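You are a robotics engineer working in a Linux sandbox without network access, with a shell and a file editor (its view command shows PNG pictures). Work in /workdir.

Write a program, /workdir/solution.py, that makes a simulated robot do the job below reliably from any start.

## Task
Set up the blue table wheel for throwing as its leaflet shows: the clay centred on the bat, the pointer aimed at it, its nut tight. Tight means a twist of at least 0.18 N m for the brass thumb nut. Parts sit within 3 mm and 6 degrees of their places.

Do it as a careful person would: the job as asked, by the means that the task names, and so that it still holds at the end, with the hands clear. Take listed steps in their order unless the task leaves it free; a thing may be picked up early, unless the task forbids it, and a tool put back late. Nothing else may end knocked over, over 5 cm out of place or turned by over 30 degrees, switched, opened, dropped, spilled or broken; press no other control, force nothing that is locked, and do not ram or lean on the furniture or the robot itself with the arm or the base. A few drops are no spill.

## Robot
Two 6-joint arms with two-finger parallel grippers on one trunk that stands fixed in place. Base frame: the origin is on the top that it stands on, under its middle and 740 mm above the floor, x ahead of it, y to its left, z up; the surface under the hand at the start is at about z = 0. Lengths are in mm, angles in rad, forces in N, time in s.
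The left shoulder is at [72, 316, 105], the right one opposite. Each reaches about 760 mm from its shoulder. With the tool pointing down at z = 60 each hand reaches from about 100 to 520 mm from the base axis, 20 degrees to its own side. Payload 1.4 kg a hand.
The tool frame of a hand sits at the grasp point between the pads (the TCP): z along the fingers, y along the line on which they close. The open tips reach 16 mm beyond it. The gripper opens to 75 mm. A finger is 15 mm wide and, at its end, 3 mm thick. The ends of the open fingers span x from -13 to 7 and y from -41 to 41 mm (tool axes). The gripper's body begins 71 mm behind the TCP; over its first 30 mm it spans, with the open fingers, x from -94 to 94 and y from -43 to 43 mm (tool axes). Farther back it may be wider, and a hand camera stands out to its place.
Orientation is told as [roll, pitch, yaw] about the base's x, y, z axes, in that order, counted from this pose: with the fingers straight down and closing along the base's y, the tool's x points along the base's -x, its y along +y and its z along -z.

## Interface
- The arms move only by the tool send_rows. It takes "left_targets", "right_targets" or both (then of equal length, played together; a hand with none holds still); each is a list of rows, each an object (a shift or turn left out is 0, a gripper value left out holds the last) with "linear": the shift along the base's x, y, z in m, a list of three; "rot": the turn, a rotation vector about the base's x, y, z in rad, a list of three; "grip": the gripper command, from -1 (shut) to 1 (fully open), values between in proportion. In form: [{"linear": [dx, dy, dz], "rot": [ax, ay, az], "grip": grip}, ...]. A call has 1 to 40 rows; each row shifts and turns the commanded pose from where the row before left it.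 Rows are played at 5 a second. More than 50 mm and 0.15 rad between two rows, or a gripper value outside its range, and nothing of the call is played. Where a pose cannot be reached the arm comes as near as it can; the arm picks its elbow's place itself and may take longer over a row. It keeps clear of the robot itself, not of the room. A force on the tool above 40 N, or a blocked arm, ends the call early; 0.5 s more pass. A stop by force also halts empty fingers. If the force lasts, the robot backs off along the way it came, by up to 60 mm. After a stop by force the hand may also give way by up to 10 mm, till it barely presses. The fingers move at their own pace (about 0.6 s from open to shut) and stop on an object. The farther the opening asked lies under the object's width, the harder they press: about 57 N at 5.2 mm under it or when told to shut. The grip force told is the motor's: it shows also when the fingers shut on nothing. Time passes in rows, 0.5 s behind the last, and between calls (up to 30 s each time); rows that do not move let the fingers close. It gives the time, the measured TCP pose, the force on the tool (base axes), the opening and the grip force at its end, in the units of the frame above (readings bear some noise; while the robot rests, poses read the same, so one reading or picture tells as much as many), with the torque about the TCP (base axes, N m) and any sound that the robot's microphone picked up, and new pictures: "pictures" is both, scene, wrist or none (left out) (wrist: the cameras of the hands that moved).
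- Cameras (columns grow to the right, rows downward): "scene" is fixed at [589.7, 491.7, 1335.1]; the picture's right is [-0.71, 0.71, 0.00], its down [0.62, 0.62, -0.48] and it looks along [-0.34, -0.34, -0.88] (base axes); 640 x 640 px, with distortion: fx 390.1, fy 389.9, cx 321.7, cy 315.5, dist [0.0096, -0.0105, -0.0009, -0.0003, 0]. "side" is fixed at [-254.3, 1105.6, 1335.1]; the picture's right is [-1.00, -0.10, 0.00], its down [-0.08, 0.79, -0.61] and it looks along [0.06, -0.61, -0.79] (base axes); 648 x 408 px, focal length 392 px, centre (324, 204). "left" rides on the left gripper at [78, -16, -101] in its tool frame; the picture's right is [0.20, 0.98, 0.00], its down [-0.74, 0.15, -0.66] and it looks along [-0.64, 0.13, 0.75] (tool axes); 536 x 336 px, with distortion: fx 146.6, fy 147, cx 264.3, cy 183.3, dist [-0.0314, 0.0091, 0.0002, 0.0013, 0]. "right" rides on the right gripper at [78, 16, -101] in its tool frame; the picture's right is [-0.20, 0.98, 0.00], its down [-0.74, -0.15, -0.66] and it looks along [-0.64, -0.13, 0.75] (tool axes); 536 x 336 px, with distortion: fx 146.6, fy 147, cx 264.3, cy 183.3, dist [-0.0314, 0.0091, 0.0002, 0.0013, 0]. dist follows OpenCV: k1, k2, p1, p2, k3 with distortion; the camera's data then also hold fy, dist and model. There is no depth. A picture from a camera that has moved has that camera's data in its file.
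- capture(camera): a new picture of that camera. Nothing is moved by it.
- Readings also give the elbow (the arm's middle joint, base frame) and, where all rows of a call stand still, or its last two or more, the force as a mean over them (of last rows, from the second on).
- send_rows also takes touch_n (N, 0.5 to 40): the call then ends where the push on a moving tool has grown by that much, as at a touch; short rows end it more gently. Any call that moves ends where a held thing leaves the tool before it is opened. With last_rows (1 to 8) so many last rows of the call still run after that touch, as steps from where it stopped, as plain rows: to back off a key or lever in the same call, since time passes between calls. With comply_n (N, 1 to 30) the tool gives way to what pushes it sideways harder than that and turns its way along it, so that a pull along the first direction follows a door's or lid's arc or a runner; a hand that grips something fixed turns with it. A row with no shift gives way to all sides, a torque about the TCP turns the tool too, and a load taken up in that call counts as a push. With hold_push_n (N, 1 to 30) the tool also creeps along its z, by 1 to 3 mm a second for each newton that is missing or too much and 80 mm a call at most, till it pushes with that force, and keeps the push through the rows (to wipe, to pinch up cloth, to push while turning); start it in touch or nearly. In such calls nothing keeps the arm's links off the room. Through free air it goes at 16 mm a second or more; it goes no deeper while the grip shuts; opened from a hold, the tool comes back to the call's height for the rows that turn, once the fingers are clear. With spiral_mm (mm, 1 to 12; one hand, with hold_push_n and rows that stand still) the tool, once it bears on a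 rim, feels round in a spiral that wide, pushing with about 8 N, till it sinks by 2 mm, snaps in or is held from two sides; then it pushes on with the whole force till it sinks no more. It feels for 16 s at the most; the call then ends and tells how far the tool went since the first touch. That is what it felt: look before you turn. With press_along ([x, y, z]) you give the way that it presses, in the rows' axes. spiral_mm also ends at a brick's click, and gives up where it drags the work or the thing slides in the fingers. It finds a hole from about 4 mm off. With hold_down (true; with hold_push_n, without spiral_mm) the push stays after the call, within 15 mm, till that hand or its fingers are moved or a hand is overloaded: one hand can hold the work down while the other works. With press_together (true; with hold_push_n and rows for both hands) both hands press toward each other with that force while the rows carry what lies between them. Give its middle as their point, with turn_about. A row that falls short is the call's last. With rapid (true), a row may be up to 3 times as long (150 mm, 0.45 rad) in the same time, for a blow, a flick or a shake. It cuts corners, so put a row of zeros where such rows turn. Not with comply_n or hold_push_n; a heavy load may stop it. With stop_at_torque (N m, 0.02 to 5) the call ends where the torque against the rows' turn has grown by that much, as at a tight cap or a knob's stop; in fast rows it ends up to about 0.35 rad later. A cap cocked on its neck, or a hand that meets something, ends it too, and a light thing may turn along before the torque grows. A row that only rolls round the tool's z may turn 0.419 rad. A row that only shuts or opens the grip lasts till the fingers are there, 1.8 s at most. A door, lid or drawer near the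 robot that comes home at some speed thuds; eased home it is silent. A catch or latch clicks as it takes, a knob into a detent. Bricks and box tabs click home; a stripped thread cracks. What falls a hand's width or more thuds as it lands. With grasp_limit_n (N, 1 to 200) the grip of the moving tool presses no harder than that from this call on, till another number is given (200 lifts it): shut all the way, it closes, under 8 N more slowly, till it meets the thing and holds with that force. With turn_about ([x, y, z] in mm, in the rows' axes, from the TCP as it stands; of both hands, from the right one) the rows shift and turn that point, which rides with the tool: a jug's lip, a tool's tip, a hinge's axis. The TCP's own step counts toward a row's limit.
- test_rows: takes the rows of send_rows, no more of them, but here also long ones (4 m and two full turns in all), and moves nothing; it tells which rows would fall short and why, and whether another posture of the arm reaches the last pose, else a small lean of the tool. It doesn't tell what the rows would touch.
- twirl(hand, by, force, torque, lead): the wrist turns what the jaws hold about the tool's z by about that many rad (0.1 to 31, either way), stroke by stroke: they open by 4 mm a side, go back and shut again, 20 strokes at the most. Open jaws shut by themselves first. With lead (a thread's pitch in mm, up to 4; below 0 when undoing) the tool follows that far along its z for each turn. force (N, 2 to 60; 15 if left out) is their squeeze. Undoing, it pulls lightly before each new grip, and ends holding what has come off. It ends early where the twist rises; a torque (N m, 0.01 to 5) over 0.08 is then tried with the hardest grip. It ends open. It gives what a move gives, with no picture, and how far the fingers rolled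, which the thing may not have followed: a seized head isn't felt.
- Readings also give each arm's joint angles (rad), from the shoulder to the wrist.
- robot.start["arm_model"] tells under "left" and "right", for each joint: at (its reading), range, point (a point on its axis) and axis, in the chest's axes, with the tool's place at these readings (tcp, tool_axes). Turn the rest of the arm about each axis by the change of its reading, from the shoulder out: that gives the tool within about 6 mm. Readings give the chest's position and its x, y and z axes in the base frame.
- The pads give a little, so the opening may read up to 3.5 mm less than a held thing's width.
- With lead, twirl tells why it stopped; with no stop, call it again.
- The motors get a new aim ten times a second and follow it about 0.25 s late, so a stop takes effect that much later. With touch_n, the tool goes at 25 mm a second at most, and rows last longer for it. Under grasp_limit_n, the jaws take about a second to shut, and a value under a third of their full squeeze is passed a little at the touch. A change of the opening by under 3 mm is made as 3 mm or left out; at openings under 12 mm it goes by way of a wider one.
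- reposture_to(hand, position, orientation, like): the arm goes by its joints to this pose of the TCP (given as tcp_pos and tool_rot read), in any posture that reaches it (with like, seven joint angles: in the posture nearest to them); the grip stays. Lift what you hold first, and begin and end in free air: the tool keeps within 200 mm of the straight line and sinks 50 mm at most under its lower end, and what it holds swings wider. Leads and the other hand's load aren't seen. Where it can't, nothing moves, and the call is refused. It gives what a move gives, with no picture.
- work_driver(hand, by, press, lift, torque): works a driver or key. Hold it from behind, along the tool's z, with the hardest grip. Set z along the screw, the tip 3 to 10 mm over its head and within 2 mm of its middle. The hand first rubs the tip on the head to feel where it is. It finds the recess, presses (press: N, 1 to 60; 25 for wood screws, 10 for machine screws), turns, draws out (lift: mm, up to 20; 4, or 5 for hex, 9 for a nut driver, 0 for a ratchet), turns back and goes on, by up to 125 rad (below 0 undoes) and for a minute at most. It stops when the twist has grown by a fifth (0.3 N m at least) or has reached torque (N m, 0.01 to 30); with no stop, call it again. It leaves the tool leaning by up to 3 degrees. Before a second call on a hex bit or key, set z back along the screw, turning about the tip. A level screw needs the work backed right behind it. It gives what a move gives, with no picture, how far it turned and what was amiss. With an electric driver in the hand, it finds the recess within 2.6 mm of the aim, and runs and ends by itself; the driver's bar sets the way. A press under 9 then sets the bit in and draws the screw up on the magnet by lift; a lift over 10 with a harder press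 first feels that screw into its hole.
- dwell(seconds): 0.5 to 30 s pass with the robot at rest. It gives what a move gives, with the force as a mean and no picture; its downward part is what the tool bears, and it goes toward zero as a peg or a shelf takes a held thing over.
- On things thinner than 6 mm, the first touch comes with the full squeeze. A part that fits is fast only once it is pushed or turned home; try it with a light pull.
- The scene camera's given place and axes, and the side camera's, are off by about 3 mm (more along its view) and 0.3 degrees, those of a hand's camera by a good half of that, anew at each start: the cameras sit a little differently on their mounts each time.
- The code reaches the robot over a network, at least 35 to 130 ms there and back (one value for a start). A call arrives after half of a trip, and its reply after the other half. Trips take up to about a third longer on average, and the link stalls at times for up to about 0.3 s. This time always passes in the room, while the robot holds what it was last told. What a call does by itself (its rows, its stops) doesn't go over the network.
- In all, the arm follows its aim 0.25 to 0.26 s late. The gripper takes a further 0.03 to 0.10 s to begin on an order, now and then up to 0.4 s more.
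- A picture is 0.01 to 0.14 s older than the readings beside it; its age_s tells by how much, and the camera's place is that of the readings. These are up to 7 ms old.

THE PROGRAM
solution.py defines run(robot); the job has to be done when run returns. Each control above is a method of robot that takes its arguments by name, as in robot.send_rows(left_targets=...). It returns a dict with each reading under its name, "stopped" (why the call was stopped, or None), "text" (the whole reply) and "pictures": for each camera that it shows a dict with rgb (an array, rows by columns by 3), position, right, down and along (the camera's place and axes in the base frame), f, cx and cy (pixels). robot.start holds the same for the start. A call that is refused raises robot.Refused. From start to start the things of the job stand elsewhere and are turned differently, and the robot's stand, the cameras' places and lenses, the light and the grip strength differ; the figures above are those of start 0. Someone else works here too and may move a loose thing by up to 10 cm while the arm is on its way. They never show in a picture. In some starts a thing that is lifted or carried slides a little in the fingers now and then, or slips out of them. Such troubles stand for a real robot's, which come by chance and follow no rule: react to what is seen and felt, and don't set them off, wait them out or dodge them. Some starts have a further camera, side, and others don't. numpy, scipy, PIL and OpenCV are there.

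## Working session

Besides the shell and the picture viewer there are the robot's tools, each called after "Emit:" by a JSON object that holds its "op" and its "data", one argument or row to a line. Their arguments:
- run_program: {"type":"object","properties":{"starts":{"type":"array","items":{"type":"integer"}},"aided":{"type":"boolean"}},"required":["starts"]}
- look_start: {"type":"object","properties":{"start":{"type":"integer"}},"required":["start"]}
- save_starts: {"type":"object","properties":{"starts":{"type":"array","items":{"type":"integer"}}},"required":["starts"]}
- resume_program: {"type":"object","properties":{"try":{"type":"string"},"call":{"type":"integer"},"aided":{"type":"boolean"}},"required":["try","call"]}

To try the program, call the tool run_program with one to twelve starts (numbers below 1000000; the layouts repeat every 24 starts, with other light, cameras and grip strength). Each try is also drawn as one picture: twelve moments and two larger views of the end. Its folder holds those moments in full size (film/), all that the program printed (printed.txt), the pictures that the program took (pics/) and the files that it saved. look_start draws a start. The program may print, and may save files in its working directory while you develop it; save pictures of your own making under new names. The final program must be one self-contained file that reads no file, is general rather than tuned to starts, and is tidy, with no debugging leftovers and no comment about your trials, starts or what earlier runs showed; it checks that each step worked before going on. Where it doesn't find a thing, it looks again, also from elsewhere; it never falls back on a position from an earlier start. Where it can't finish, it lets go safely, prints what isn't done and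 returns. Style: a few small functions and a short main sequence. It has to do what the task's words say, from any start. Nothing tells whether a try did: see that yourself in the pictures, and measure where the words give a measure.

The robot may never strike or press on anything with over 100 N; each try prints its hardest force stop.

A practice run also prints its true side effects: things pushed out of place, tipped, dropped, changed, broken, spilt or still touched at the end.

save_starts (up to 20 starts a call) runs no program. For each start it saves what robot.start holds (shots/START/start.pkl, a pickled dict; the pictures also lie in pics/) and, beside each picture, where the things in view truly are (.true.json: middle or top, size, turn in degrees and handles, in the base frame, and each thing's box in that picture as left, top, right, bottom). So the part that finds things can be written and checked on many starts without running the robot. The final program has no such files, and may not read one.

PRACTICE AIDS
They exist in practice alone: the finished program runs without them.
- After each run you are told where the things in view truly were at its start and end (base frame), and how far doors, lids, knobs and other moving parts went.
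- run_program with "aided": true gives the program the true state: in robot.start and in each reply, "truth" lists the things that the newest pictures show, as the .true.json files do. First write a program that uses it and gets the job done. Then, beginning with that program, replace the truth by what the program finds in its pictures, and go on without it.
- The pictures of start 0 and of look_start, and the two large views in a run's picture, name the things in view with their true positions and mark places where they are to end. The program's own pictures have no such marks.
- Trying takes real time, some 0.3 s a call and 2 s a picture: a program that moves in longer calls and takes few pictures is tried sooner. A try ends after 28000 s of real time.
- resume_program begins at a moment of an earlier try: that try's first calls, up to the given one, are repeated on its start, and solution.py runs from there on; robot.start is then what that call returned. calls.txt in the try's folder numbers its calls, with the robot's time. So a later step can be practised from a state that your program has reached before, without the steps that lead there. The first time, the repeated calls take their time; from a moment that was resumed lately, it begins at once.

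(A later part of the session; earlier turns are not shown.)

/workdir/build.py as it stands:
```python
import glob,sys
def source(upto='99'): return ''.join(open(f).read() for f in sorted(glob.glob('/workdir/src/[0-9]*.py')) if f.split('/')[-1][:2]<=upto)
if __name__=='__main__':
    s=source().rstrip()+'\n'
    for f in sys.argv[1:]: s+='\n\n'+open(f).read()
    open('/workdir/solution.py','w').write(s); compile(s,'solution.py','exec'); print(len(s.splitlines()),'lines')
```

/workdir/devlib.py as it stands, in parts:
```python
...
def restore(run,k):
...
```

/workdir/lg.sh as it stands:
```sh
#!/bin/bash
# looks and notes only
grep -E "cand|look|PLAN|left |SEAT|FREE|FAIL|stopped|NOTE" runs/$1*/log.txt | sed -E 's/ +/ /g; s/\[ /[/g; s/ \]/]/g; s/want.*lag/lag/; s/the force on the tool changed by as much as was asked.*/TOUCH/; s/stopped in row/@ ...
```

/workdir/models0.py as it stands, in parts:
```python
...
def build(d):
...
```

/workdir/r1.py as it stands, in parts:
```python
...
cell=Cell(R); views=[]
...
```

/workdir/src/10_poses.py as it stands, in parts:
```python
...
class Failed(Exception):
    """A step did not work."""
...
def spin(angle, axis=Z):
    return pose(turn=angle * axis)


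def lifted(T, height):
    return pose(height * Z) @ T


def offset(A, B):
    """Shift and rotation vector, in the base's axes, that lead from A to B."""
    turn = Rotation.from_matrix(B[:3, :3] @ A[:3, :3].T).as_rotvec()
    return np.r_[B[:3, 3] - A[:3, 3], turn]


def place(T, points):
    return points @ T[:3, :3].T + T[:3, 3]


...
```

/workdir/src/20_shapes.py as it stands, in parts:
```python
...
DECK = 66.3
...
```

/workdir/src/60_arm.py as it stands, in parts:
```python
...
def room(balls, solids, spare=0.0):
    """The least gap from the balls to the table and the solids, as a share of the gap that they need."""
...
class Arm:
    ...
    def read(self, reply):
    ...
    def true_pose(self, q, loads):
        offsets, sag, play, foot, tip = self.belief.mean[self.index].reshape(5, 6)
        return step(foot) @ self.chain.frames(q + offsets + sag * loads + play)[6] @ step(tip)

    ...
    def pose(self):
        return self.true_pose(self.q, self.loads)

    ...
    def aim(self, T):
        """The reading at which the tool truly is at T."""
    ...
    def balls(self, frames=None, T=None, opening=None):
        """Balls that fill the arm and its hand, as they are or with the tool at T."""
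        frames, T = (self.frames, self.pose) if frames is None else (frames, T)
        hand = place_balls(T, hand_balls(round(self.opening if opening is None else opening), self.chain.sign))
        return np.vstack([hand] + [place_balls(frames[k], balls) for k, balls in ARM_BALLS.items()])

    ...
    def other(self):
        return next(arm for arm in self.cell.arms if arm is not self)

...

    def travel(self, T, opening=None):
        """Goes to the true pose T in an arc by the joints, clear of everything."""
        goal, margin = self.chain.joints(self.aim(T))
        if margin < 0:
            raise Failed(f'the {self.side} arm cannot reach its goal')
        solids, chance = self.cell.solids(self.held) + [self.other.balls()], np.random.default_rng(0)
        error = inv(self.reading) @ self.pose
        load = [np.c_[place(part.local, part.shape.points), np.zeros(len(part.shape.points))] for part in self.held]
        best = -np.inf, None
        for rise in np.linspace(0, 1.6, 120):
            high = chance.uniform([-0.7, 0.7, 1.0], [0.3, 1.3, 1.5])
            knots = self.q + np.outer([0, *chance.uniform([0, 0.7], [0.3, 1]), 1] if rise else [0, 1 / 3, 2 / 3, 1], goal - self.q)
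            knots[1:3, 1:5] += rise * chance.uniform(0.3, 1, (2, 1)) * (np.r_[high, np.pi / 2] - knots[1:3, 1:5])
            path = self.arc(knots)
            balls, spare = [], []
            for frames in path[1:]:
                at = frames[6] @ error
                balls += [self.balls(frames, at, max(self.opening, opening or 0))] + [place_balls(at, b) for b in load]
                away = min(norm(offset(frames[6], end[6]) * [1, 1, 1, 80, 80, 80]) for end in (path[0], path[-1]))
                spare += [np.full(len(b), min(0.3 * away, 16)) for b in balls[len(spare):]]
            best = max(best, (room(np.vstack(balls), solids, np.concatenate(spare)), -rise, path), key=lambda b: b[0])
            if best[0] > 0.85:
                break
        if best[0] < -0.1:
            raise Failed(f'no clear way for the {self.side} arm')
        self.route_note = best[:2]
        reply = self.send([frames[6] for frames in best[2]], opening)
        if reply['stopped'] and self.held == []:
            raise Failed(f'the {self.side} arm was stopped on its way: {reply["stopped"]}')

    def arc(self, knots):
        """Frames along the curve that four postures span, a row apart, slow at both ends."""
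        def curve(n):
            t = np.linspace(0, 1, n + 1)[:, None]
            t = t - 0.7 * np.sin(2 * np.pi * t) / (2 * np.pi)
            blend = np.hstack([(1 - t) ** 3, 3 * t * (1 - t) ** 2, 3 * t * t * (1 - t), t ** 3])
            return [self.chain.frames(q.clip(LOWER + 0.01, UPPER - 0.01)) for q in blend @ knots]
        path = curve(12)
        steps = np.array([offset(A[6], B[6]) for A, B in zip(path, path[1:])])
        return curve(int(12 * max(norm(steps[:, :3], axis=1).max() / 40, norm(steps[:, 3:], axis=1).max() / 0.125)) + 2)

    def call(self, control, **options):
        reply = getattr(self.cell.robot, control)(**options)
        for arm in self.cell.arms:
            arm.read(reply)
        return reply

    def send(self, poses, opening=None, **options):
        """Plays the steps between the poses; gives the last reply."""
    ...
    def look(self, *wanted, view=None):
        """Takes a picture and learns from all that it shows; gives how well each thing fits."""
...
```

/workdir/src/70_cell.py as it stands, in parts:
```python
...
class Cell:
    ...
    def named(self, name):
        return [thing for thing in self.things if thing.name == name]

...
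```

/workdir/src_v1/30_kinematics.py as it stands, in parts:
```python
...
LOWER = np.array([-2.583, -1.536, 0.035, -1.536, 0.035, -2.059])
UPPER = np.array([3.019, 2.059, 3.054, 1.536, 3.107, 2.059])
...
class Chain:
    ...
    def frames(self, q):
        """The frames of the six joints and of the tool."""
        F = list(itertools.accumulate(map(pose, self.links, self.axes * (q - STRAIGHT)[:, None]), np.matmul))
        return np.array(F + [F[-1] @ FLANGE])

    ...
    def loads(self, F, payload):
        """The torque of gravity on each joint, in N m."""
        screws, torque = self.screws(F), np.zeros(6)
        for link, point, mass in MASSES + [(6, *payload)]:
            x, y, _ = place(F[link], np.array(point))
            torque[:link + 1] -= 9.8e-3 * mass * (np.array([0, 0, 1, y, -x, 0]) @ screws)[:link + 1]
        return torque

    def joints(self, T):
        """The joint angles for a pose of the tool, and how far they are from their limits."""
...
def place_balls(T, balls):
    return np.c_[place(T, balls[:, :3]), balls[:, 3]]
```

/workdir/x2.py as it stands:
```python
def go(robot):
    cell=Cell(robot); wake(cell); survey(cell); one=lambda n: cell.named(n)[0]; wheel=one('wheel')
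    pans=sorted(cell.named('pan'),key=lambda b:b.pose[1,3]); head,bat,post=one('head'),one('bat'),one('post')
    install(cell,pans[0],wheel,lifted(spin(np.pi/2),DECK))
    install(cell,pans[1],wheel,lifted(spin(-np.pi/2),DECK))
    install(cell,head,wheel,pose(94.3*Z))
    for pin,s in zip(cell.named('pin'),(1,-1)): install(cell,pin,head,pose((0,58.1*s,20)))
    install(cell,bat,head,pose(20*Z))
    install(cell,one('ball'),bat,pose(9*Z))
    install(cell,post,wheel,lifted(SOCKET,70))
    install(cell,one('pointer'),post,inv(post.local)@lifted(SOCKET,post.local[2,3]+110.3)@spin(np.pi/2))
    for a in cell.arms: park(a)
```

Emit:
{"op": "run_program", "data": {
  "starts": [2,1]
}}

```text
start 2: the program ran to its end; ended at 62 s after 34 calls; force stops 0; side effects: tw pan0 is still touched; picture: runs/015_start2/film.png
truly, at the start (base frame, mm): splash pan half middle [326.0, 354.0, 20.0], turned -1.0 degrees; splash pan half middle [376.0, 508.0, 20.0], turned 0.0 degrees; aluminium head middle [251.0, -102.0, 10.0], turned -82.0 degrees; small red bat middle [496.0, -98.0, 33.0], turned -89.0 degrees; stiff clay ball middle [274.0, -276.0, 22.0], turned -61.0 degrees; bat pin middle [363.0, -255.0, 29.0], turned -83.0 degrees; bat pin middle [408.0, -249.0, 29.0], turned -83.0 degrees; gauge post middle [458.0, -243.0, 72.0], turned -83.0 degrees; gauge pointer middle [493.0, 351.0, 8.0], turned -90.0 degrees; brass thumb nut middle [552.0, -217.0, 7.0], turned -70.0 degrees; pin rack middle [413.0, -249.0, 15.0], turned -83.0 degrees; blue bar die middle [416.0, -370.0, 5.0], turned -90.0 degrees; red strap die middle [338.0, -370.0, 5.0], turned -90.0 degrees; white piston middle [495.0, -370.0, 19.0], turned -90.0 degrees; banded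 barrel middle [360.0, -460.0, 37.0], turned -90.0 degrees; table wheel middle [380.0, 130.0, 56.0], turned -90.0 degrees
truly, at the end (base frame, mm): splash pan half middle [265.0, 352.0, 42.0], turned 2.0 degrees; splash pan half middle [376.0, 508.0, 20.0], turned 0.0 degrees; aluminium head middle [251.0, -102.0, 10.0], turned -82.0 degrees; small red bat middle [496.0, -98.0, 33.0], turned -89.0 degrees; stiff clay ball middle [274.0, -276.0, 22.0], turned -61.0 degrees; bat pin middle [363.0, -255.0, 29.0], turned -83.0 degrees; bat pin middle [408.0, -249.0, 29.0], turned -83.0 degrees; gauge post middle [458.0, -243.0, 72.0], turned -83.0 degrees; gauge pointer middle [493.0, 351.0, 8.0], turned -90.0 degrees; brass thumb nut middle [552.0, -217.0, 7.0], turned -70.0 degrees; banded barrel middle [360.0, -460.0, 37.0], turned -90.0 degrees; red strap die middle [338.0, -370.0, 5.0], turned -90.0 degrees; die ring middle [265.0, -460.0, 7.0], turned -90.0 degrees; yellow coil die middle [260.0, -370.0, 5.0], turned -90.0 degrees; blue bar die middle [416.0, -370.0, 5.0], turned -90.0 degrees; clay slug middle [475.0, -455.0, 24.0], turned -90.0 degrees
FAILED no clear way for the left arm

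start 1: the program ran to its end; ended at 55 s after 31 calls; force stops 0; side effects: tw pan0 is still touched; picture: runs/015_start1/film.png
truly, at the start (base frame, mm): splash pan half middle [375.0, 437.0, 20.0], turned -1.0 degrees; splash pan half middle [373.0, 587.0, 20.0], turned -4.0 degrees; aluminium head middle [315.0, -14.0, 10.0], turned -92.0 degrees; small red bat middle [491.0, -3.0, 33.0], turned -92.0 degrees; stiff clay ball middle [221.0, -149.0, 22.0], turned -119.0 degrees; bat pin middle [362.0, -183.0, 29.0], turned -75.0 degrees; bat pin middle [405.0, -171.0, 29.0], turned -75.0 degrees; gauge post middle [453.0, -158.0, 72.0], turned -75.0 degrees; gauge pointer middle [538.0, 434.0, 8.0], turned -89.0 degrees; brass thumb nut middle [630.0, -73.0, 7.0], turned -105.0 degrees; table wheel middle [380.0, 230.0, 56.0], turned -90.0 degrees; banded barrel middle [360.0, -360.0, 37.0], turned -90.0 degrees; blue bar die middle [416.0, -270.0, 5.0], turned -90.0 degrees; red strap die middle [338.0, -270.0, 5.0], turned -90.0 degrees; clay slug middle [475.0, -355.0, 24.0], turned -90.0 degrees; white piston middle [495.0, -270.0, 19.0], turned -90.0 degrees
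truly, at the end (base frame, mm): splash pan half middle [380.0, 437.0, 42.0], turned 1.0 degrees; splash pan half middle [373.0, 587.0, 20.0], turned -4.0 degrees; aluminium head middle [315.0, -14.0, 10.0], turned -92.0 degrees; small red bat middle [491.0, -3.0, 33.0], turned -92.0 degrees; stiff clay ball middle [221.0, -149.0, 22.0], turned -119.0 degrees; gauge post middle [453.0, -158.0, 72.0], turned -75.0 degrees; gauge pointer middle [538.0, 434.0, 8.0], turned -89.0 degrees; brass thumb nut middle [630.0, -73.0, 7.0], turned -105.0 degrees; banded barrel middle [360.0, -360.0, 37.0], turned -90.0 degrees; table wheel middle [380.0, 230.0, 56.0], turned -90.0 degrees; die ring middle [265.0, -360.0, 7.0], turned -90.0 degrees; clay slug middle [475.0, -355.0, 24.0], turned -90.0 degrees; red strap die middle [338.0, -270.0, 5.0], turned -90.0 degrees; yellow coil die middle [260.0, -270.0, 5.0], turned -90.0 degrees; blue bar die middle [416.0, -270.0, 5.0], turned -90.0 degrees; white piston middle [495.0, -270.0, 19.0], turned -90.0 degrees
FAILED no clear way for the left arm
```

```bash
cd /workdir && ./lg.sh 015_start2 | grep -v cand; tail -12 runs/015_start2/log.txt | cut -c1-260
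```

```text
 look4 l [0. 0. 0. 0. 0. 0.] 
 look6 l [0. 0. 0. 0. 0. 0.] 
 look8 l [0. 0. 0. 0. 0. 0.] 
 look11 r [0. 0. 0. 0. 0. 0.] 
 look13 r [0. 0. 0. 0. 0. 0.] 
PLAN pan left 0.84 False
 look16 l [2.6 0.8 -2.4 -0.5 -0.3 0.2] PAN:0.24 whee:0.76 pan:0.80([0.9 0.1 -0.]0.0) poin:0.90([0.8 -0.3 -0.]0.1)
NOTE the pan is not where it was
 look18 l [-0.9 0.3 -2.1 -0.1 0.4 0.2] whee:0.83 pan:0.86 poin:0.88
PLAN pan left 0.84 False
 look20 l [0.4 -1.5 -0.1 -0.1 0.2 -0.1] PAN:0.87 whee:0.77 pan:0.82 poin:0.86
 look22 l [-0.1 0.5 -0.3 -0.1 0. 0.] PAN:0.90 whee:0.76 pan:0.82 poin:0.87
 look25 l [0.2 -0.2 0.1 -0. -0. -0.] PAN:0.91 whee:0.69 pan:0.84 poin:0.92
 look30 l [-0.2 0.5 -0.6 0.1 0.1 -0.] PAN:0.89 whee:0.61 pan:0.82 poin:0.96
 look34 l [0.8 -0.1 0. -0.1 -0.1 -0.] PAN*:0.90([-6.8 0. -0.6]3.0) whee:0.71 pan:0.82
FAILED no clear way for the left arm
24 t52.7 l n1  at [301.9 398.2  52.5] want [ 0.1 -0.1 -2.4] lag [-0.4  0.1  0.3] F [-0.1  0.3  1.2] M [-0.02, 0.04, 0.04] w 28.5 0.1  
   look25 l [ 0.2 -0.2  0.1 -0.  -0.  -0. ] PAN:0.91 whee:0.69 pan:0.84 poin:0.92
26 t55.1 l n4 {'touch_n': 10} at [303.2 398.7  34.3] want [  0.2   0.3 -18.1] lag [ 0.7  0.4 -0.4] F [ 0.5 -1.3  1.6] M [-0.01, 0.04, 0.02] w 28.5 0.0  
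27 t55.9 l n1 {'touch_n': 10} at [303.4 398.5  33.5] want [-0.8 -0.5  0.3] lag [ 1.   0.4 -1.1] F [-0.1  0.7  1.5] M [-0.02, -0.01, -0.03] w 28.5 0.0  
28 t56.7 l n1 {'touch_n': 10} at [302.2 398.5  34.1] want [-1.  -0.4  1.1] lag [-0.2  0.3 -0.5] F [ 0.6 -0.4 -0.8] M [0.0, 0.01, -0.03] w 28.5 0.1  
29 t57.5 l n1 {'touch_n': 10} at [302.6 398.   33.9] want [ 0.2 -0.3  0.5] lag [ 0.2 -0.2 -0.7] F [0.3 0.  0.5] M [-0.01, -0.03, 0.0] w 28.5 0.1  
   look30 l [-0.2  0.5 -0.6  0.1  0.1 -0. ] PAN:0.89 whee:0.61 pan:0.82 poin:0.96
31 t59.7 l n1 {'grasp_limit_n': 200} at [302.6 398.4  33.3] want [0. 0. 0.] lag [ 0.2 -0.1  0. ] F [-0.4  0.6  0.6] M [0.01, -0.01, -0.02] w 4.6 53.2  
32 t60.8 l n2  at [304.2 399.5  40. ] want [-0.  -0.   8.3] lag [ 1.5  1.1 -1.4] F [ 1.1  0.2 -2.9] M [0.07, -0.08, 0.02] w 4.6 52.8  
33 t61.6 l n1  at [303.5 399.4  54.9] want [ 0.  -0.1 15.1] lag [-0.7 -0.1 -0.3] F [-0.2  0.2 -2.3] M [0.05, -0.05, 0.03] w 4.6 53.2  
   look34 l [ 0.8 -0.1  0.  -0.1 -0.1 -0. ] PAN*:0.90([-6.8  0.  -0.6]3.0) whee:0.71 pan:0.82
FAILED no clear way for the left arm
```

```bash
cd /workdir && cat > q1.py <<'E'
import build,sys; exec(build.source('80')); exec(open('devlib.py').read())
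def log(*a): print(*a)
c,arm,view,wanted=restore('015_start2',34); part=wanted[0]; arm.look(part,view=view)
wheel=c.named('wheel')[0]
T=lifted(wheel.pose@lifted(spin(np.pi/2),DECK),34)@inv(part.local)
goal,m=arm.chain.joints(arm.aim(T)); print(arm.q,goal,m)
solids=c.solids(arm.held)
names=[t.name or 'x' for t in c.things if t not in arm.held for s in t.shape.solids]
load=np.c_[place(part.local,part.shape.points),np.zeros(len(part.shape.points))]
for lab,at in (('start',arm.pose),('goal',T)):
    b=place_balls(at,load)
    print(lab,[(n,round(room(b,[s]),2)) for n,s in zip(names,solids) if room(b,[s])<1], b[:,2].min())
    b=arm.balls(arm.chain.frames(arm.chain.joints(at)[0]),at,5)
    print(lab,[(n,round(room(b,[s]),2)) for n,s in zip(names,solids) if room(b,[s])<1], room(b,[arm.other.balls()]))
E
python q1.py
```

```text
[-0.44  0.14  1.95  1.08  1.34 -0.78] [ 0.52 -0.24  2.    1.25  1.78  1.7 ] 0.2816946936952065
start [] 21.2138564345979
start [] 1.0
goal [] 100.35520738065489
goal [] 1.0
```

```bash
cd /workdir && cat >> q1.py <<'E'
self=arm; chance=np.random.default_rng(0); error = inv(self.reading) @ self.pose; load=[load]
for rise in np.linspace(0, 1.6, 120)[::8]:
    high = chance.uniform([-0.7, 0.7, 1.0], [0.3, 1.3, 1.5])
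    knots = self.q + np.outer([0, *chance.uniform([0, 0.7], [0.3, 1]), 1] if rise else [0, 1 / 3, 2 / 3, 1], goal - self.q)
    knots[1:3, 1:5] += rise * chance.uniform(0.3, 1, (2, 1)) * (np.r_[high, np.pi / 2] - knots[1:3, 1:5])
    path = self.arc(knots); out=[]
    for k,frames in enumerate(path[1:]):
        at = frames[6] @ error
        away = min(norm(offset(frames[6], end[6]) * [1, 1, 1, 80, 80, 80]) for end in (path[0], path[-1]))
        for lab,b in (('arm',self.balls(frames, at, 5)),('load',place_balls(at,load[0]))):
            out+=[(round(room(b,[s],min(.3*away,16)),2),lab,n,k) for n,s in zip(['tbl']+names+['other'],[solids[-1]]+solids+[arm.other.balls()])]
    print(round(rise,2),len(path),sorted(out)[:2])
E
python q1.py
```

```text
[-0.44  0.14  1.95  1.08  1.34 -0.78] [ 0.52 -0.24  2.    1.25  1.78  1.7 ] 0.2816946936952065
start [] 21.2138564345979
start [] 1.0
goal [] 100.35520738065489
goal [] 1.0
0.0 24 [(np.float64(-2.54), 'load', 'wheel', 22), (np.float64(-1.73), 'load', 'wheel', 8)]
0.11 31 [(np.float64(-2.54), 'load', 'wheel', 29), (np.float64(-2.35), 'load', 'wheel', 28)]
0.22 32 [(np.float64(-2.63), 'load', 'wheel', 29), (np.float64(-2.61), 'load', 'wheel', 28)]
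0.32 29 [(np.float64(-2.54), 'load', 'wheel', 27), (np.float64(-2.3), 'load', 'wheel', 26)]
0.43 29 [(np.float64(-2.54), 'load', 'wheel', 27), (np.float64(-1.75), 'load', 'wheel', 26)]
0.54 31 [(np.float64(-2.54), 'load', 'wheel', 29), (np.float64(-2.01), 'load', 'wheel', 28)]
0.65 30 [(np.float64(-2.54), 'load', 'wheel', 28), (np.float64(-2.11), 'load', 'wheel', 27)]
0.75 27 [(np.float64(-2.54), 'load', 'wheel', 25), (np.float64(-2.17), 'load', 'wheel', 24)]
0.86 28 [(np.float64(-2.54), 'load', 'wheel', 26), (np.float64(-1.2), 'load', 'wheel', 25)]
0.97 37 [(np.float64(-2.54), 'load', 'wheel', 35), (np.float64(-0.67), 'load', 'wheel', 34)]
1.08 33 [(np.float64(-2.54), 'load', 'wheel', 31), (np.float64(-1.24), 'load', 'wheel', 30)]
1.18 29 [(np.float64(-2.54), 'load', 'wheel', 27), (np.float64(-0.85), 'load', 'wheel', 26)]
1.29 32 [(np.float64(-2.54), 'load', 'wheel', 30), (np.float64(-1.33), 'load', 'wheel', 29)]
1.4 33 [(np.float64(-2.54), 'load', 'wheel', 31), (np.float64(-1.04), 'load', 'wheel', 30)]
1.51 32 [(np.float64(-2.54), 'load', 'wheel', 30), (np.float64(-0.67), 'load', 'wheel', 29)]
```

```bash
cd /workdir && python - <<'E'
import re
s=open('src/60_arm.py').read()
a=s.index('    def travel(self'); b=s.index('    def call(self')
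s=s[:a]+'''    def travel(self, T, opening=None):
        """Goes to the true pose T in an arc by the joints, clear of everything."""
        goal, margin = self.chain.joints(self.aim(T))
        if margin < 0:
            raise Failed(f'the {self.side} arm cannot reach its goal')
        solids, chance = self.cell.solids(self.held) + [self.other.balls()], np.random.default_rng(0)
        best = -np.inf, None
        for rise in np.linspace(0, 1.6, 120):
            high = chance.uniform([-0.7, 0.7, 1.0], [0.3, 1.3, 1.5])
            knots = self.q + np.outer([0, *chance.uniform([0, 0.7], [0.3, 1]), 1] if rise else [0, 1 / 3, 2 / 3, 1], goal - self.q)
            knots[1:3, 1:5] += rise * chance.uniform(0.3, 1, (2, 1)) * (np.r_[high, np.pi / 2] - knots[1:3, 1:5])
            path = self.arc(knots)
            best = max(best, (self.clearance(path, max(self.opening, opening or 0), solids), path), key=lambda b: b[0])
            if best[0] > 0.85:
                break
        if best[0] < -0.1:
            raise Failed(f'no clear way for the {self.side} arm')
        log('   route', round(best[0], 2), round(rise, 2))
        reply = self.send([self.chain.frames(q)[6] for q in best[1]], opening)
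        if reply['stopped'] and self.held == []:
            raise Failed(f'the {self.side} arm was stopped on its way: {reply["stopped"]}')

    def arc(self, knots):
        """Postures along the curve that four postures span, a row apart, slow at both ends."""
        def curve(n):
            t = np.linspace(0, 1, n + 1)[:, None]
            t = t - 0.7 * np.sin(2 * np.pi * t) / (2 * np.pi)
            blend = np.hstack([(1 - t) ** 3, 3 * t * (1 - t) ** 2, 3 * t * t * (1 - t), t ** 3])
            return (blend @ knots).clip(LOWER + 0.01, UPPER - 0.01)
        poses = [self.chain.frames(q)[6] for q in curve(12)]
        steps = np.array([offset(A, B) for A, B in zip(poses, poses[1:])])
        return curve(int(12 * max(norm(steps[:, :3], axis=1).max() / 40, norm(steps[:, 3:], axis=1).max() / 0.125)) + 2)

    def clearance(self, path, opening, solids):
        """The room for the arm and its load along a path; it needs more, the farther it is from the ends."""
        frames = [self.chain.frames(q) for q in path]
        load = [np.c_[place(part.local, part.shape.points), np.zeros(len(part.shape.points))] for part in self.held]
        balls, spare = [], []
        for q, F in zip(path[1:], frames[1:]):
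            T = self.true_pose(q, self.chain.loads(F, self.payload))
            away = min(norm(offset(F[6], end[6]) * [1, 1, 1, 80, 80, 80]) for end in (frames[0], frames[-1]))
            balls.append(np.vstack([self.balls(F, T, opening)] + [place_balls(T, b) for b in load]))
            spare.append(np.full(len(balls[-1]), min(0.3 * away, 16)))
        return room(np.vstack(balls), solids, np.concatenate(spare))

'''+s[b:]
open('src/60_arm.py','w').write(s)
E
sed -i 's/cand|look|PLAN/look|route|PLAN/' lg.sh; python build.py devhook.py x2.py
```

```text
1262 lines
```

Emit:
{"op": "run_program", "data": {
  "starts": [2,1]
}}

```text
start 2: the program ran to its end; ended at 515 s after 360 calls; force stops 0; side effects: none; picture: runs/016_start2/film.png
truly, at the start (base frame, mm): splash pan half middle [326.0, 354.0, 20.0], turned -1.0 degrees; splash pan half middle [376.0, 508.0, 20.0], turned 0.0 degrees; aluminium head middle [251.0, -102.0, 10.0], turned -82.0 degrees; small red bat middle [496.0, -98.0, 33.0], turned -89.0 degrees; stiff clay ball middle [274.0, -276.0, 22.0], turned -61.0 degrees; bat pin middle [363.0, -255.0, 29.0], turned -83.0 degrees; bat pin middle [408.0, -249.0, 29.0], turned -83.0 degrees; gauge post middle [458.0, -243.0, 72.0], turned -83.0 degrees; gauge pointer middle [493.0, 351.0, 8.0], turned -90.0 degrees; brass thumb nut middle [552.0, -217.0, 7.0], turned -70.0 degrees; pin rack middle [413.0, -249.0, 15.0], turned -83.0 degrees; blue bar die middle [416.0, -370.0, 5.0], turned -90.0 degrees; red strap die middle [338.0, -370.0, 5.0], turned -90.0 degrees; white piston middle [495.0, -370.0, 19.0], turned -90.0 degrees; banded barrel middle [360.0, -460.0, 37.0], turned -90.0 degrees; table wheel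 middle [380.0, 130.0, 56.0], turned -90.0 degrees
truly, at the end (base frame, mm): splash pan half middle [318.0, 130.0, 86.0], turned 90.0 degrees; splash pan half middle [441.0, 129.0, 86.0], turned -90.0 degrees; aluminium head middle [380.0, 130.0, 104.0], turned -89.0 degrees; small red bat middle [380.0, 130.0, 119.0], turned -90.0 degrees; stiff clay ball middle [379.0, 130.0, 145.0], turned -49.0 degrees; gauge post middle [552.0, 121.0, 6.0], turned -4.0 degrees; gauge pointer middle [453.0, 58.0, 122.0], turned -46.0 degrees; brass thumb nut middle [552.0, -217.0, 7.0], turned -70.0 degrees; banded barrel middle [360.0, -460.0, 37.0], turned -90.0 degrees; red strap die middle [338.0, -370.0, 5.0], turned -90.0 degrees; die ring middle [265.0, -460.0, 7.0], turned -90.0 degrees; yellow coil die middle [260.0, -370.0, 5.0], turned -90.0 degrees; blue bar die middle [416.0, -370.0, 5.0], turned -90.0 degrees; clay slug middle [475.0, -455.0, 24.0], turned -90.0 degrees; white piston middle [495.0, -370.0, 19.0], turned -90.0 degrees; pin rack middle [413.0, -248.0, 15.0], turned -83.0 degrees

start 1: the program ran to its end; ended at 565 s after 377 calls; force stops 0; side effects: none; picture: runs/016_start1/film.png
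truly, at the start (base frame, mm): splash pan half middle [375.0, 437.0, 20.0], turned -1.0 degrees; splash pan half middle [373.0, 587.0, 20.0], turned -4.0 degrees; aluminium head middle [315.0, -14.0, 10.0], turned -92.0 degrees; small red bat middle [491.0, -3.0, 33.0], turned -92.0 degrees; stiff clay ball middle [221.0, -149.0, 22.0], turned -119.0 degrees; bat pin middle [362.0, -183.0, 29.0], turned -75.0 degrees; bat pin middle [405.0, -171.0, 29.0], turned -75.0 degrees; gauge post middle [453.0, -158.0, 72.0], turned -75.0 degrees; gauge pointer middle [538.0, 434.0, 8.0], turned -89.0 degrees; brass thumb nut middle [630.0, -73.0, 7.0], turned -105.0 degrees; table wheel middle [380.0, 230.0, 56.0], turned -90.0 degrees; banded barrel middle [360.0, -360.0, 37.0], turned -90.0 degrees; blue bar die middle [416.0, -270.0, 5.0], turned -90.0 degrees; red strap die middle [338.0, -270.0, 5.0], turned -90.0 degrees; clay slug middle [475.0, -355.0, 24.0], turned -90.0 degrees; white piston middle [495.0, -270.0, 19.0], turned -90.0 degrees
truly, at the end (base frame, mm): splash pan half middle [318.0, 229.0, 86.0], turned 90.0 degrees; splash pan half middle [441.0, 229.0, 86.0], turned -90.0 degrees; aluminium head middle [380.0, 230.0, 104.0], turned -91.0 degrees; small red bat middle [379.0, 231.0, 119.0], turned -89.0 degrees; stiff clay ball middle [383.0, 232.0, 145.0], turned -119.0 degrees; bat pin middle [405.0, -170.0, 29.0], turned -80.0 degrees; gauge post middle [482.0, 128.0, 134.0], turned -45.0 degrees; gauge pointer middle [538.0, 128.0, 5.0], turned 79.0 degrees; brass thumb nut middle [630.0, -73.0, 7.0], turned -105.0 degrees; banded barrel middle [360.0, -360.0, 37.0], turned -90.0 degrees; die ring middle [265.0, -360.0, 7.0], turned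 -90.0 degrees; clay slug middle [475.0, -355.0, 24.0], turned -90.0 degrees; red strap die middle [338.0, -270.0, 5.0], turned -90.0 degrees; table wheel middle [380.0, 230.0, 56.0], turned -90.0 degrees; yellow coil die middle [260.0, -270.0, 5.0], turned -90.0 degrees; blue bar die middle [416.0, -270.0, 5.0], turned -90.0 degrees
```

```bash
cd /workdir && ./lg.sh 016_start2 150 | grep -v route | awk '/PLAN pin/{f=1} f' | cut -c1-170
```

```text
PLAN pin right 0.67 False
 look127 r [3.8 -1.4 3. 0. -0. -0.2] PIN:0.72 whee:0.95 head:0.96 pan:0.96 pan:0.94 bat:0.92 rack:0.72 pin:0.89 post:0.95([0. -0.2 -0.]1.5) ball:0.67(
 look129 r [-0.1 -0.3 -0.3 -0. 0. -0.1] PIN:0.84 whee:0.95 head:0.96 pan:0.97 pan:0.91 bat:0.91 rack:0.71 pin:0.87 post:0.95 ball:0.72 nut:0.54
 look134 r [-0.3 1.1 -0.3 0.1 0. 0.3] PIN:0.82 whee:0.91 head:0.94 pan:0.94 pan:0.95 bat:0.92 rack:0.71 pin:0.83 post:0.94 ball:0.77 nut:0.71
 look139 r [-0.3 0. 0.1 -0. 0.1 -0.] PIN:0.92 whee:0.91 pan:0.92 pan:0.92 bat:0.88 rack:0.73 pin:0.85 post:0.94 ball:0.56 nut:0.81
 look143 r [0.6 -0.1 0.1 -0. -0.1 -0.] PIN*:0.82 whee:0.95 head:0.95 pan:0.97 pan:0.92 bat:0.91 rack:0.76 pin:0.93 post:0.76 ball:0.72 nut:0.62
 look145 r [1.3 0.1 -3.4 -0.6 0.4 0.2] PIN*:0.93([-0.5 0. 0.7]0.4) HEAD:0.89 whee:0.83 pan:0.89 pan:0.86
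 look150 r [-0.2 -0.2 -0.4 -0.1 0.1 0.1] PIN*:0.93 HEAD:0.87 whee:0.80 pan:0.92 pan:0.86
 look155 r [-0.7 0.8 -0.8 -0. 0. 0.2] PIN*:0.91 HEAD:0.86 whee:0.80 pan:0.89 pan:0.85
 look158 r [-0.9 0.6 -0. -0. -0. 0.1] PIN*:0.95 whee:0.69 head:0.87 pan:0.88 pan:0.89
 left -1.2584001874495243
 look160 r [-0.4 0.2 0. 0. 0.1 0.] PIN*:0.99 whee:0.65 head:0.58 pan:0.85 pan:0.72
 SEAT [1.91 1.16 -1.28 0.31 -0.47 -0.05]
 look163 r [0.2 -0.2 0.5 0. -0. -0.] PIN:0.48 whee:0.76 head:0.86 pan:0.90 pan:0.90
 FREE [2.14 1.03 -0.99 0.35 -0.57 -0.07]
PLAN pin right 0.83 False
 look165 r [1. -0.7 -0.2 -0.1 -0. -0.3] PIN:0.86 whee:0.90 pan:0.87 bat:0.90 rack:0.78 post:0.93 nut:0.75([-0. 0. -0.]1.4)
 look168 r [0.2 -0.7 -0.1 -0. 0. -0.1] PIN:0.65 whee:0.86 pan:0.92 bat:0.88 rack:0.79 post:0.91 nut:0.69
 look172 r [-0.2 -0. 0.1 0. 0. 0.] PIN:0.85 whee:0.95 pan:0.97 bat:0.91 rack:0.81 post:0.94 nut:0.69
 look177 r [0. -0.1 -0.3 0. 0. -0.1] PIN:0.69 whee:0.96 pan:0.98 bat:0.92 rack:0.81 post:0.99 nut:0.75
 look181 r [0. -0.2 -0. -0.1 0. 0.] PIN*:0.61 whee:0.88 pan:0.90 bat:0.88 rack:0.82 post:0.84 nut:0.86
 look183 r [-0. -0.4 0.2 -0.1 0.2 -0.] PIN*:0.76!7([-6.2 -0.5 -7.7]1.4) HEAD:0.81 whee:0.70 pan:0.92 pan:0.82 bat:0.84 rack:0.89 pin:0.94 post:0.86 nu
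 look188 r [-1.3 1.4 0.3 0. -0. 0.2] PIN*:0.74([0.3 -0.1 -0.6]1.1) HEAD:0.82 whee:0.80 pan:0.93 pan:0.85 bat:0.85 rack:0.87 pin:0.96 post:0.87 nut:0.8
 look192 r [-0. 0.6 -0.4 -0.1 -0. 0.] PIN*:0.74 HEAD:0.84!15 whee:0.67 pan:0.93!6 pan:0.90 bat:0.86 rack:0.91 pin:0.77 post:0.89 nut:0.76
 look197 r [-0.2 -0. 0.6 -0.2 -0.2 0.2] PIN*:0.70!12([1.1 0.8 -2.7]3.0) whee:0.65 head:0.37 pan:0.55!5 pan:0.36 bat:0.84!7 rack:0.90 pin:0.89 post:0.8
198 t270.1 r n12 {'touch_n': 5} at [375.8 61.5 139.8] lag [0.3 -0.4 22.6] F [-0.6 -2. -0.9] M [-0.02, -0.01, 0.01] w 10.3 52.7 @ 3 (right hand): TOUCH
 left 18.50574552989798
 look199 r [0.6 0.1 -0.4 0.2 0.1 -0.2] PIN*:0.85!9([0.5 0.5 -1.6]1.2) whee:0.75 head:0.84!6 pan:0.91 pan:0.91 bat:0.87!5 rack:0.89 pin:0.97 post:0.91 
 look201 r [-0. 0.7 0.3 0.1 0.1 0.] PIN*:0.80!11([1.3 0.5 -2.7]3.9) whee:0.73 head:0.43 pan:0.93 pan:0.88 bat:0.87 rack:0.89 pin:0.35 post:0.89 nut:0.
 SEAT [-2.38 -1.18 10.65 0.36 6.88 3.29]
 look204 r [1. -0.9 0.2 -0.1 -0.1 -0.3] PIN:0.63!7([-2.6 0.7 -5.6]1.9) whee:0.61 head:0.83!9 pan:0.91 pan:0.83 bat:0.84 rack:0.89 pin:0.42 post:0.91 n
 FREE [-4.98 -0.41 5.07 0.23 5. 3.35]
PLAN bat right 0.88 False
 look206 r [-1.6 -0. -0.5 -0.5 0.1 0.1] BAT:0.81 whee:0.86 head:0.89 pan:0.94 pan:0.94
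 look211 r [-0.2 -0.1 -0.4 -0.1 0. -0.] BAT:0.79 whee:0.83 head:0.93 pan:0.94 pan:0.94
 look214 r [0.3 -0.5 0. -0.1 -0.1 -0.1] BAT:0.81 whee:0.83 head:0.91 pan:0.88 pan:0.95
 look219 r [-0.3 -0.6 -0.7 -0.1 0.1 -0.] BAT:0.80 whee:0.87 pan:0.55
 look223 r [0.4 0.2 0.6 0.1 -0.1 -0.] BAT*:0.76 whee:0.86 head:0.88 pan:0.86 pan:0.92
 look225 r [0.1 0.1 -0.1 0. -0.1 0.1] BAT*:0.86 HEAD:0.79 whee:0.75 pan:0.96 pan:0.78 pin:0.42
 look230 r [-0.9 0.5 -0.8 -0.1 0.1 0.1] BAT*:0.85 HEAD:0.79 whee:0.78 pan:0.96 pan:0.82 pin:0.34
 look235 r [-0.4 0.3 -0.2 -0. 0. 0.1] BAT*:0.82 HEAD:0.86 whee:0.78 pan:0.95 pan:0.80
 look240 r [0.8 -0.3 0.1 0. -0. -0.1] BAT*:0.82 whee:0.78 head:0.85 pan:0.96 pan:0.80
241 t337.5 r n9 {'touch_n': 5} at [308.7 115.5 132.6] lag [0.4 -0.3 3.1] F [-0.1 -0.4 0.1] M [-0.03, 0.02, 0.05] w 16.3 53.1 @ 9 (right hand): TOUCH
 left -0.8446039977092283
 look242 r [0.3 0.1 0.6 0.1 -0.1 0.] BAT*:0.81 whee:0.74 head:0.72 pan:0.95 pan:0.75 pin:0.97 pin:0.28
 SEAT [0.68 -0.2 -0.32 -0.18 -0.05 -0.03]
 look245 r [0.1 -0.4 0.1 -0.1 0. -0.1] BAT:0.88 whee:0.78 head:0.59 pan:0.96 pan:0.80 pin:0.92 pin:0.40
 FREE [0.61 -0.23 -0.45 -0.06 -0.09 0.19]
PLAN ball right 0.79 False
 look247 r [0.3 -0.5 0.9 -0.1 -0.1 0.2] BALL:0.62 whee:0.89 pan:0.87 pan:0.92 bat:0.97 rack:0.80 post:0.84 nut:0.86
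 look249 r [0.2 -0.3 0.4 -0. 0. -0.] BALL:0.61 whee:0.92 pan:0.95 pan:0.87 bat:0.97 rack:0.82 post:0.83 nut:0.93
 look251 r [-0. -0.2 0.1 0. 0.1 -0.1] BALL:0.62 whee:0.86 pan:0.82 pan:0.90 bat:0.96 rack:0.84 post:0.89
 look256 r [0.1 -0.5 0.1 0. -0. -0.2] BALL:0.56 whee:0.88 pan:0.97 pan:0.91 bat:0.99 rack:0.73 post:0.94
 look260 r [0.2 -0.3 -0.2 -0.1 0. -0.1] BALL*:0.61([2.4 -0.1 0.1]1.9) whee:0.84 pan:0.77 pan:0.86 bat:0.88 rack:0.80
 look262 r [-0.3 -0.5 -0.5 -0. 0.2 -0.] BALL*:0.63([-0.5 -0.1 -1.3]1.9) BAT:0.79 whee:0.71 head:0.70 pan:0.88 pan:0.85 rack:0.74 pin:0.78 pin:0.72 poi
 look267 r [-3.3 0.6 -2.2 -0.2 0.5 0.3] BALL*:0.65([-0.8 -0.1 0.5]2.0) BAT:0.80!5 whee:0.74 head:0.61 pan:0.86 pan:0.79 rack:0.89 pin:0.85 pin:0.72 po
 look272 r [-2.1 -1.3 -1.7 -0.4 0.5 0.] BALL*:0.60 BAT:0.82!5 whee:0.75 head:0.55 pan:0.86 pan:0.87 rack:0.90 pin:0.92 pin:0.80
 look277 r [-1.4 -0.3 -0.2 -0.1 0.1 0.1] BALL*:0.66([0.4 0.2 -0.9]2.0) whee:0.56 head:0.17 pan:0.74!9 pan:0.87 bat:0.72 rack:0.93 pin:0.87 pin:0.79
278 t385.1 r n5 {'touch_n': 5} at [378.7 120.3 156.2] lag [-2.8 -0.1 6.6] F [-1.2 -1.9 -2.3] M [0.03, -0.02, 0.02] w 49.0 6.6 @ 2 (right hand): TOUCH
 left 2.4255311259652785
 look279 r [0.1 0.4 -0.1 0.1 0.1 0.] BALL*:0.66!5([0.7 0.2 -0.9]0.4) whee:0.54 head:0.16 pan:0.53!6 pan:0.79 bat:0.38 rack:0.86 pin:0.33 pin:0.60
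280 t398.7 r n3 {'hold_push_n': 10, 'spiral_mm': 4, 'press_along': [0, 0, -1]} at [373.8 120.9 149.9] lag [-7.6 0.1 -7.3] F [0.5 1. 0.7] M [0.02, 0.04
 look281 r [-0.3 -0.9 1.8 -0.1 -0.1 -0.1] BALL*:0.73!20([-3.2 -0.5 3.9]3.6) whee:0.53 head:0.41 pan:0.58!8 pan:0.75 bat:0.76!8 rack:0.82 pin:0.80 pin:
 SEAT [-1.61 0.06 -3.02 0.66 -8.55 -0.58]
 look284 r [-2.6 -1.7 -2.7 -0.6 0.7 0.1] BALL:0.69!5([0.1 0.4 3.6]2.6) whee:0.60 head:0.49 pan:0.70!6 pan:0.73 bat:0.76 rack:0.82 pin:0.81 pin:0.79 po
 FREE [-1.54 0.41 0.57 0.77 -11.1 -0.23]
PLAN post right 0.85 False
 look286 r [-0.2 -0.6 -0.3 -0. 0.1 -0.1] POST:0.83 whee:0.91 pan:0.89 rack:0.92 nut:0.82
 look288 r [0. 0.1 0.1 -0.1 -0. 0.] POST:0.84 whee:0.90 pan:0.92 rack:0.93 nut:0.80
 look291 r [0.1 -1.3 -0. -0.1 -0. -0.2] POST:0.83 whee:0.96 rack:0.93 nut:0.85
 look296 r [-0.3 0.9 -0.5 0. 0. 0.2] POST:0.76 whee:0.95 rack:0.87 nut:0.76
 look300 r [-0. -0.6 -0.1 -0.1 0. -0.1] POST*:0.80 whee:0.89 rack:0.97 nut:0.85([-0. -0. -0.]1.3)
 look302 r [0.7 -1.4 0.1 -0. 0.1 -0.4] POST*:0.85([-0.6 0.4 -3.2]1.2) WHEE:0.80 head:0.65 pan:0.88 bat:0.89 pin:0.19 ball:0.33
 look307 r [-1. 0.5 -0.9 -0.1 0.1 0.1] POST*:0.87([0.5 0.2 -1.6]1.0) WHEE:0.76 head:0.67 pan:0.87 bat:0.87 pin:0.25 ball:0.28
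 look309 r [-0.9 0.3 -0.3 -0.1 0.1 0.1] POST*:0.83([0.3 0.1 -0.9]0.6) WHEE:0.76 head:0.79 pan:0.70 pan:0.88 bat:0.81 pin:0.16 ball:0.33
 look314 r [0.3 -0.1 0.6 0. -0.1 -0.] POST*:0.87 whee:0.74 head:0.75 pan:0.69 pan:0.88 bat:0.80 pin:0.17 ball:0.30
315 t442.6 r n18 {'touch_n': 5} at [478.2 13.6 163.6] lag [0.8 -0.8 34.7] F [-1.8 -1.3 -1.1] M [-0.01, -0.01, 0.0] w 11.0 53.3 @ 5 (right hand): TOUCH
 left 30.692037411292304
 look316 r [-0.5 -0. -0.1 -0.1 0.1 0.] POST*:0.86 whee:0.74 head:0.80 pan:0.57 pan:0.90 bat:0.80 pin:0.12 ball:0.28
317 t449.6 r n3 {'hold_push_n': 10, 'spiral_mm': 4, 'press_along': [0, 0, -1]} at [489.1 23.4 134.2] lag [10. 9.3 -29.1] F [0.1 0.4 -0.4] M [0.03, -0.
 look318 r [-0.7 0. -0.7 -0.1 0.1 0.] POST*:0.93 whee:0.79 head:0.90 pan:0.70 pan:0.79 bat:0.87 pin:0.62 pin:0.29 ball:0.32
 SEAT [15.11 13.95 0.97 4.52 -4.63 0.1]
 look321 r [-0.5 -0.3 -0.4 -0.1 0.1 0.] POST:0.48([0.3 0.3 -1.5]0.5) whee:0.80 head:0.84 pan:0.75 pan:0.85 bat:0.78 pin:0.23 ball:0.31
 FREE [15.38 14.28 -0.53 4.68 -5.07 0.04]
PLAN pointer left 0.63 False
 look324 l [1.3 1.7 0.7 0.2 -0.3 0.2] POIN:0.71 whee:0.49 pan:0.91 pan:0.91 bat:0.55 post:0.14
 look326 l [-0. -0.1 -0.1 -0.1 0.1 0.] POIN:0.67 whee:0.49 pan:0.86 pan:0.94 post:0.27
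 look330 l [0.8 -0. 0.3 0. -0.1 -0.] POIN:0.66 whee:0.61 pan:0.83 pan:0.91 post:0.19
 look333 l [0. 0.1 0.1 0. 0. 0.] POIN:0.58 whee:0.63 pan:0.79 pan:0.95
 look337 l [0.4 -0. -0.4 0. -0. -0.] POIN*:0.71([-0.5 0.7 -2.]2.5) whee:0.60 pan:0.90 pan:0.95 post:0.27
 look339 l [0.8 -0.4 1.5 -0.1 -0.3 -0.] POIN*:0.81 POST:0.35 whee:0.93 pan:0.98 rack:0.75 nut:0.82
 look344 l [-0. -0.7 -0.1 0. -0. -0.1] POIN*:0.80 POST:0.50 whee:0.94 pan:0.98 rack:0.73 nut:0.82
 look349 l [-0.4 -0.8 0.3 -0. -0. -0.1] POIN*:0.81 POST:0.50 whee:0.93 pan:0.94 rack:0.76 nut:0.80
 look354 l [-0.2 -0.8 0.7 -0.1 -0.1 -0.1] POIN*:0.77 whee:0.91 pan:0.93 rack:0.75 post:0.50 nut:0.76
 left -6.421711534840767
 look356 l [0.5 0.3 0.4 0. -0.1 0.1] POIN*:0.77 whee:0.85 pan:0.95 bat:0.94 rack:0.78 post:0.54 nut:0.72
 SEAT [-0.48 1.07 -6.12 0.78 -0.23 -0.14]
 look359 l [-0.1 -0.7 1.3 -0.1 -0.2 -0.1] POIN:0.37([0.8 0. 0.4]2.6) whee:0.54 pan:0.91 rack:0.76 post:0.43 nut:0.82
 FREE [0.06 1.66 -5.63 -0.89 -0.77 -2.1]
```

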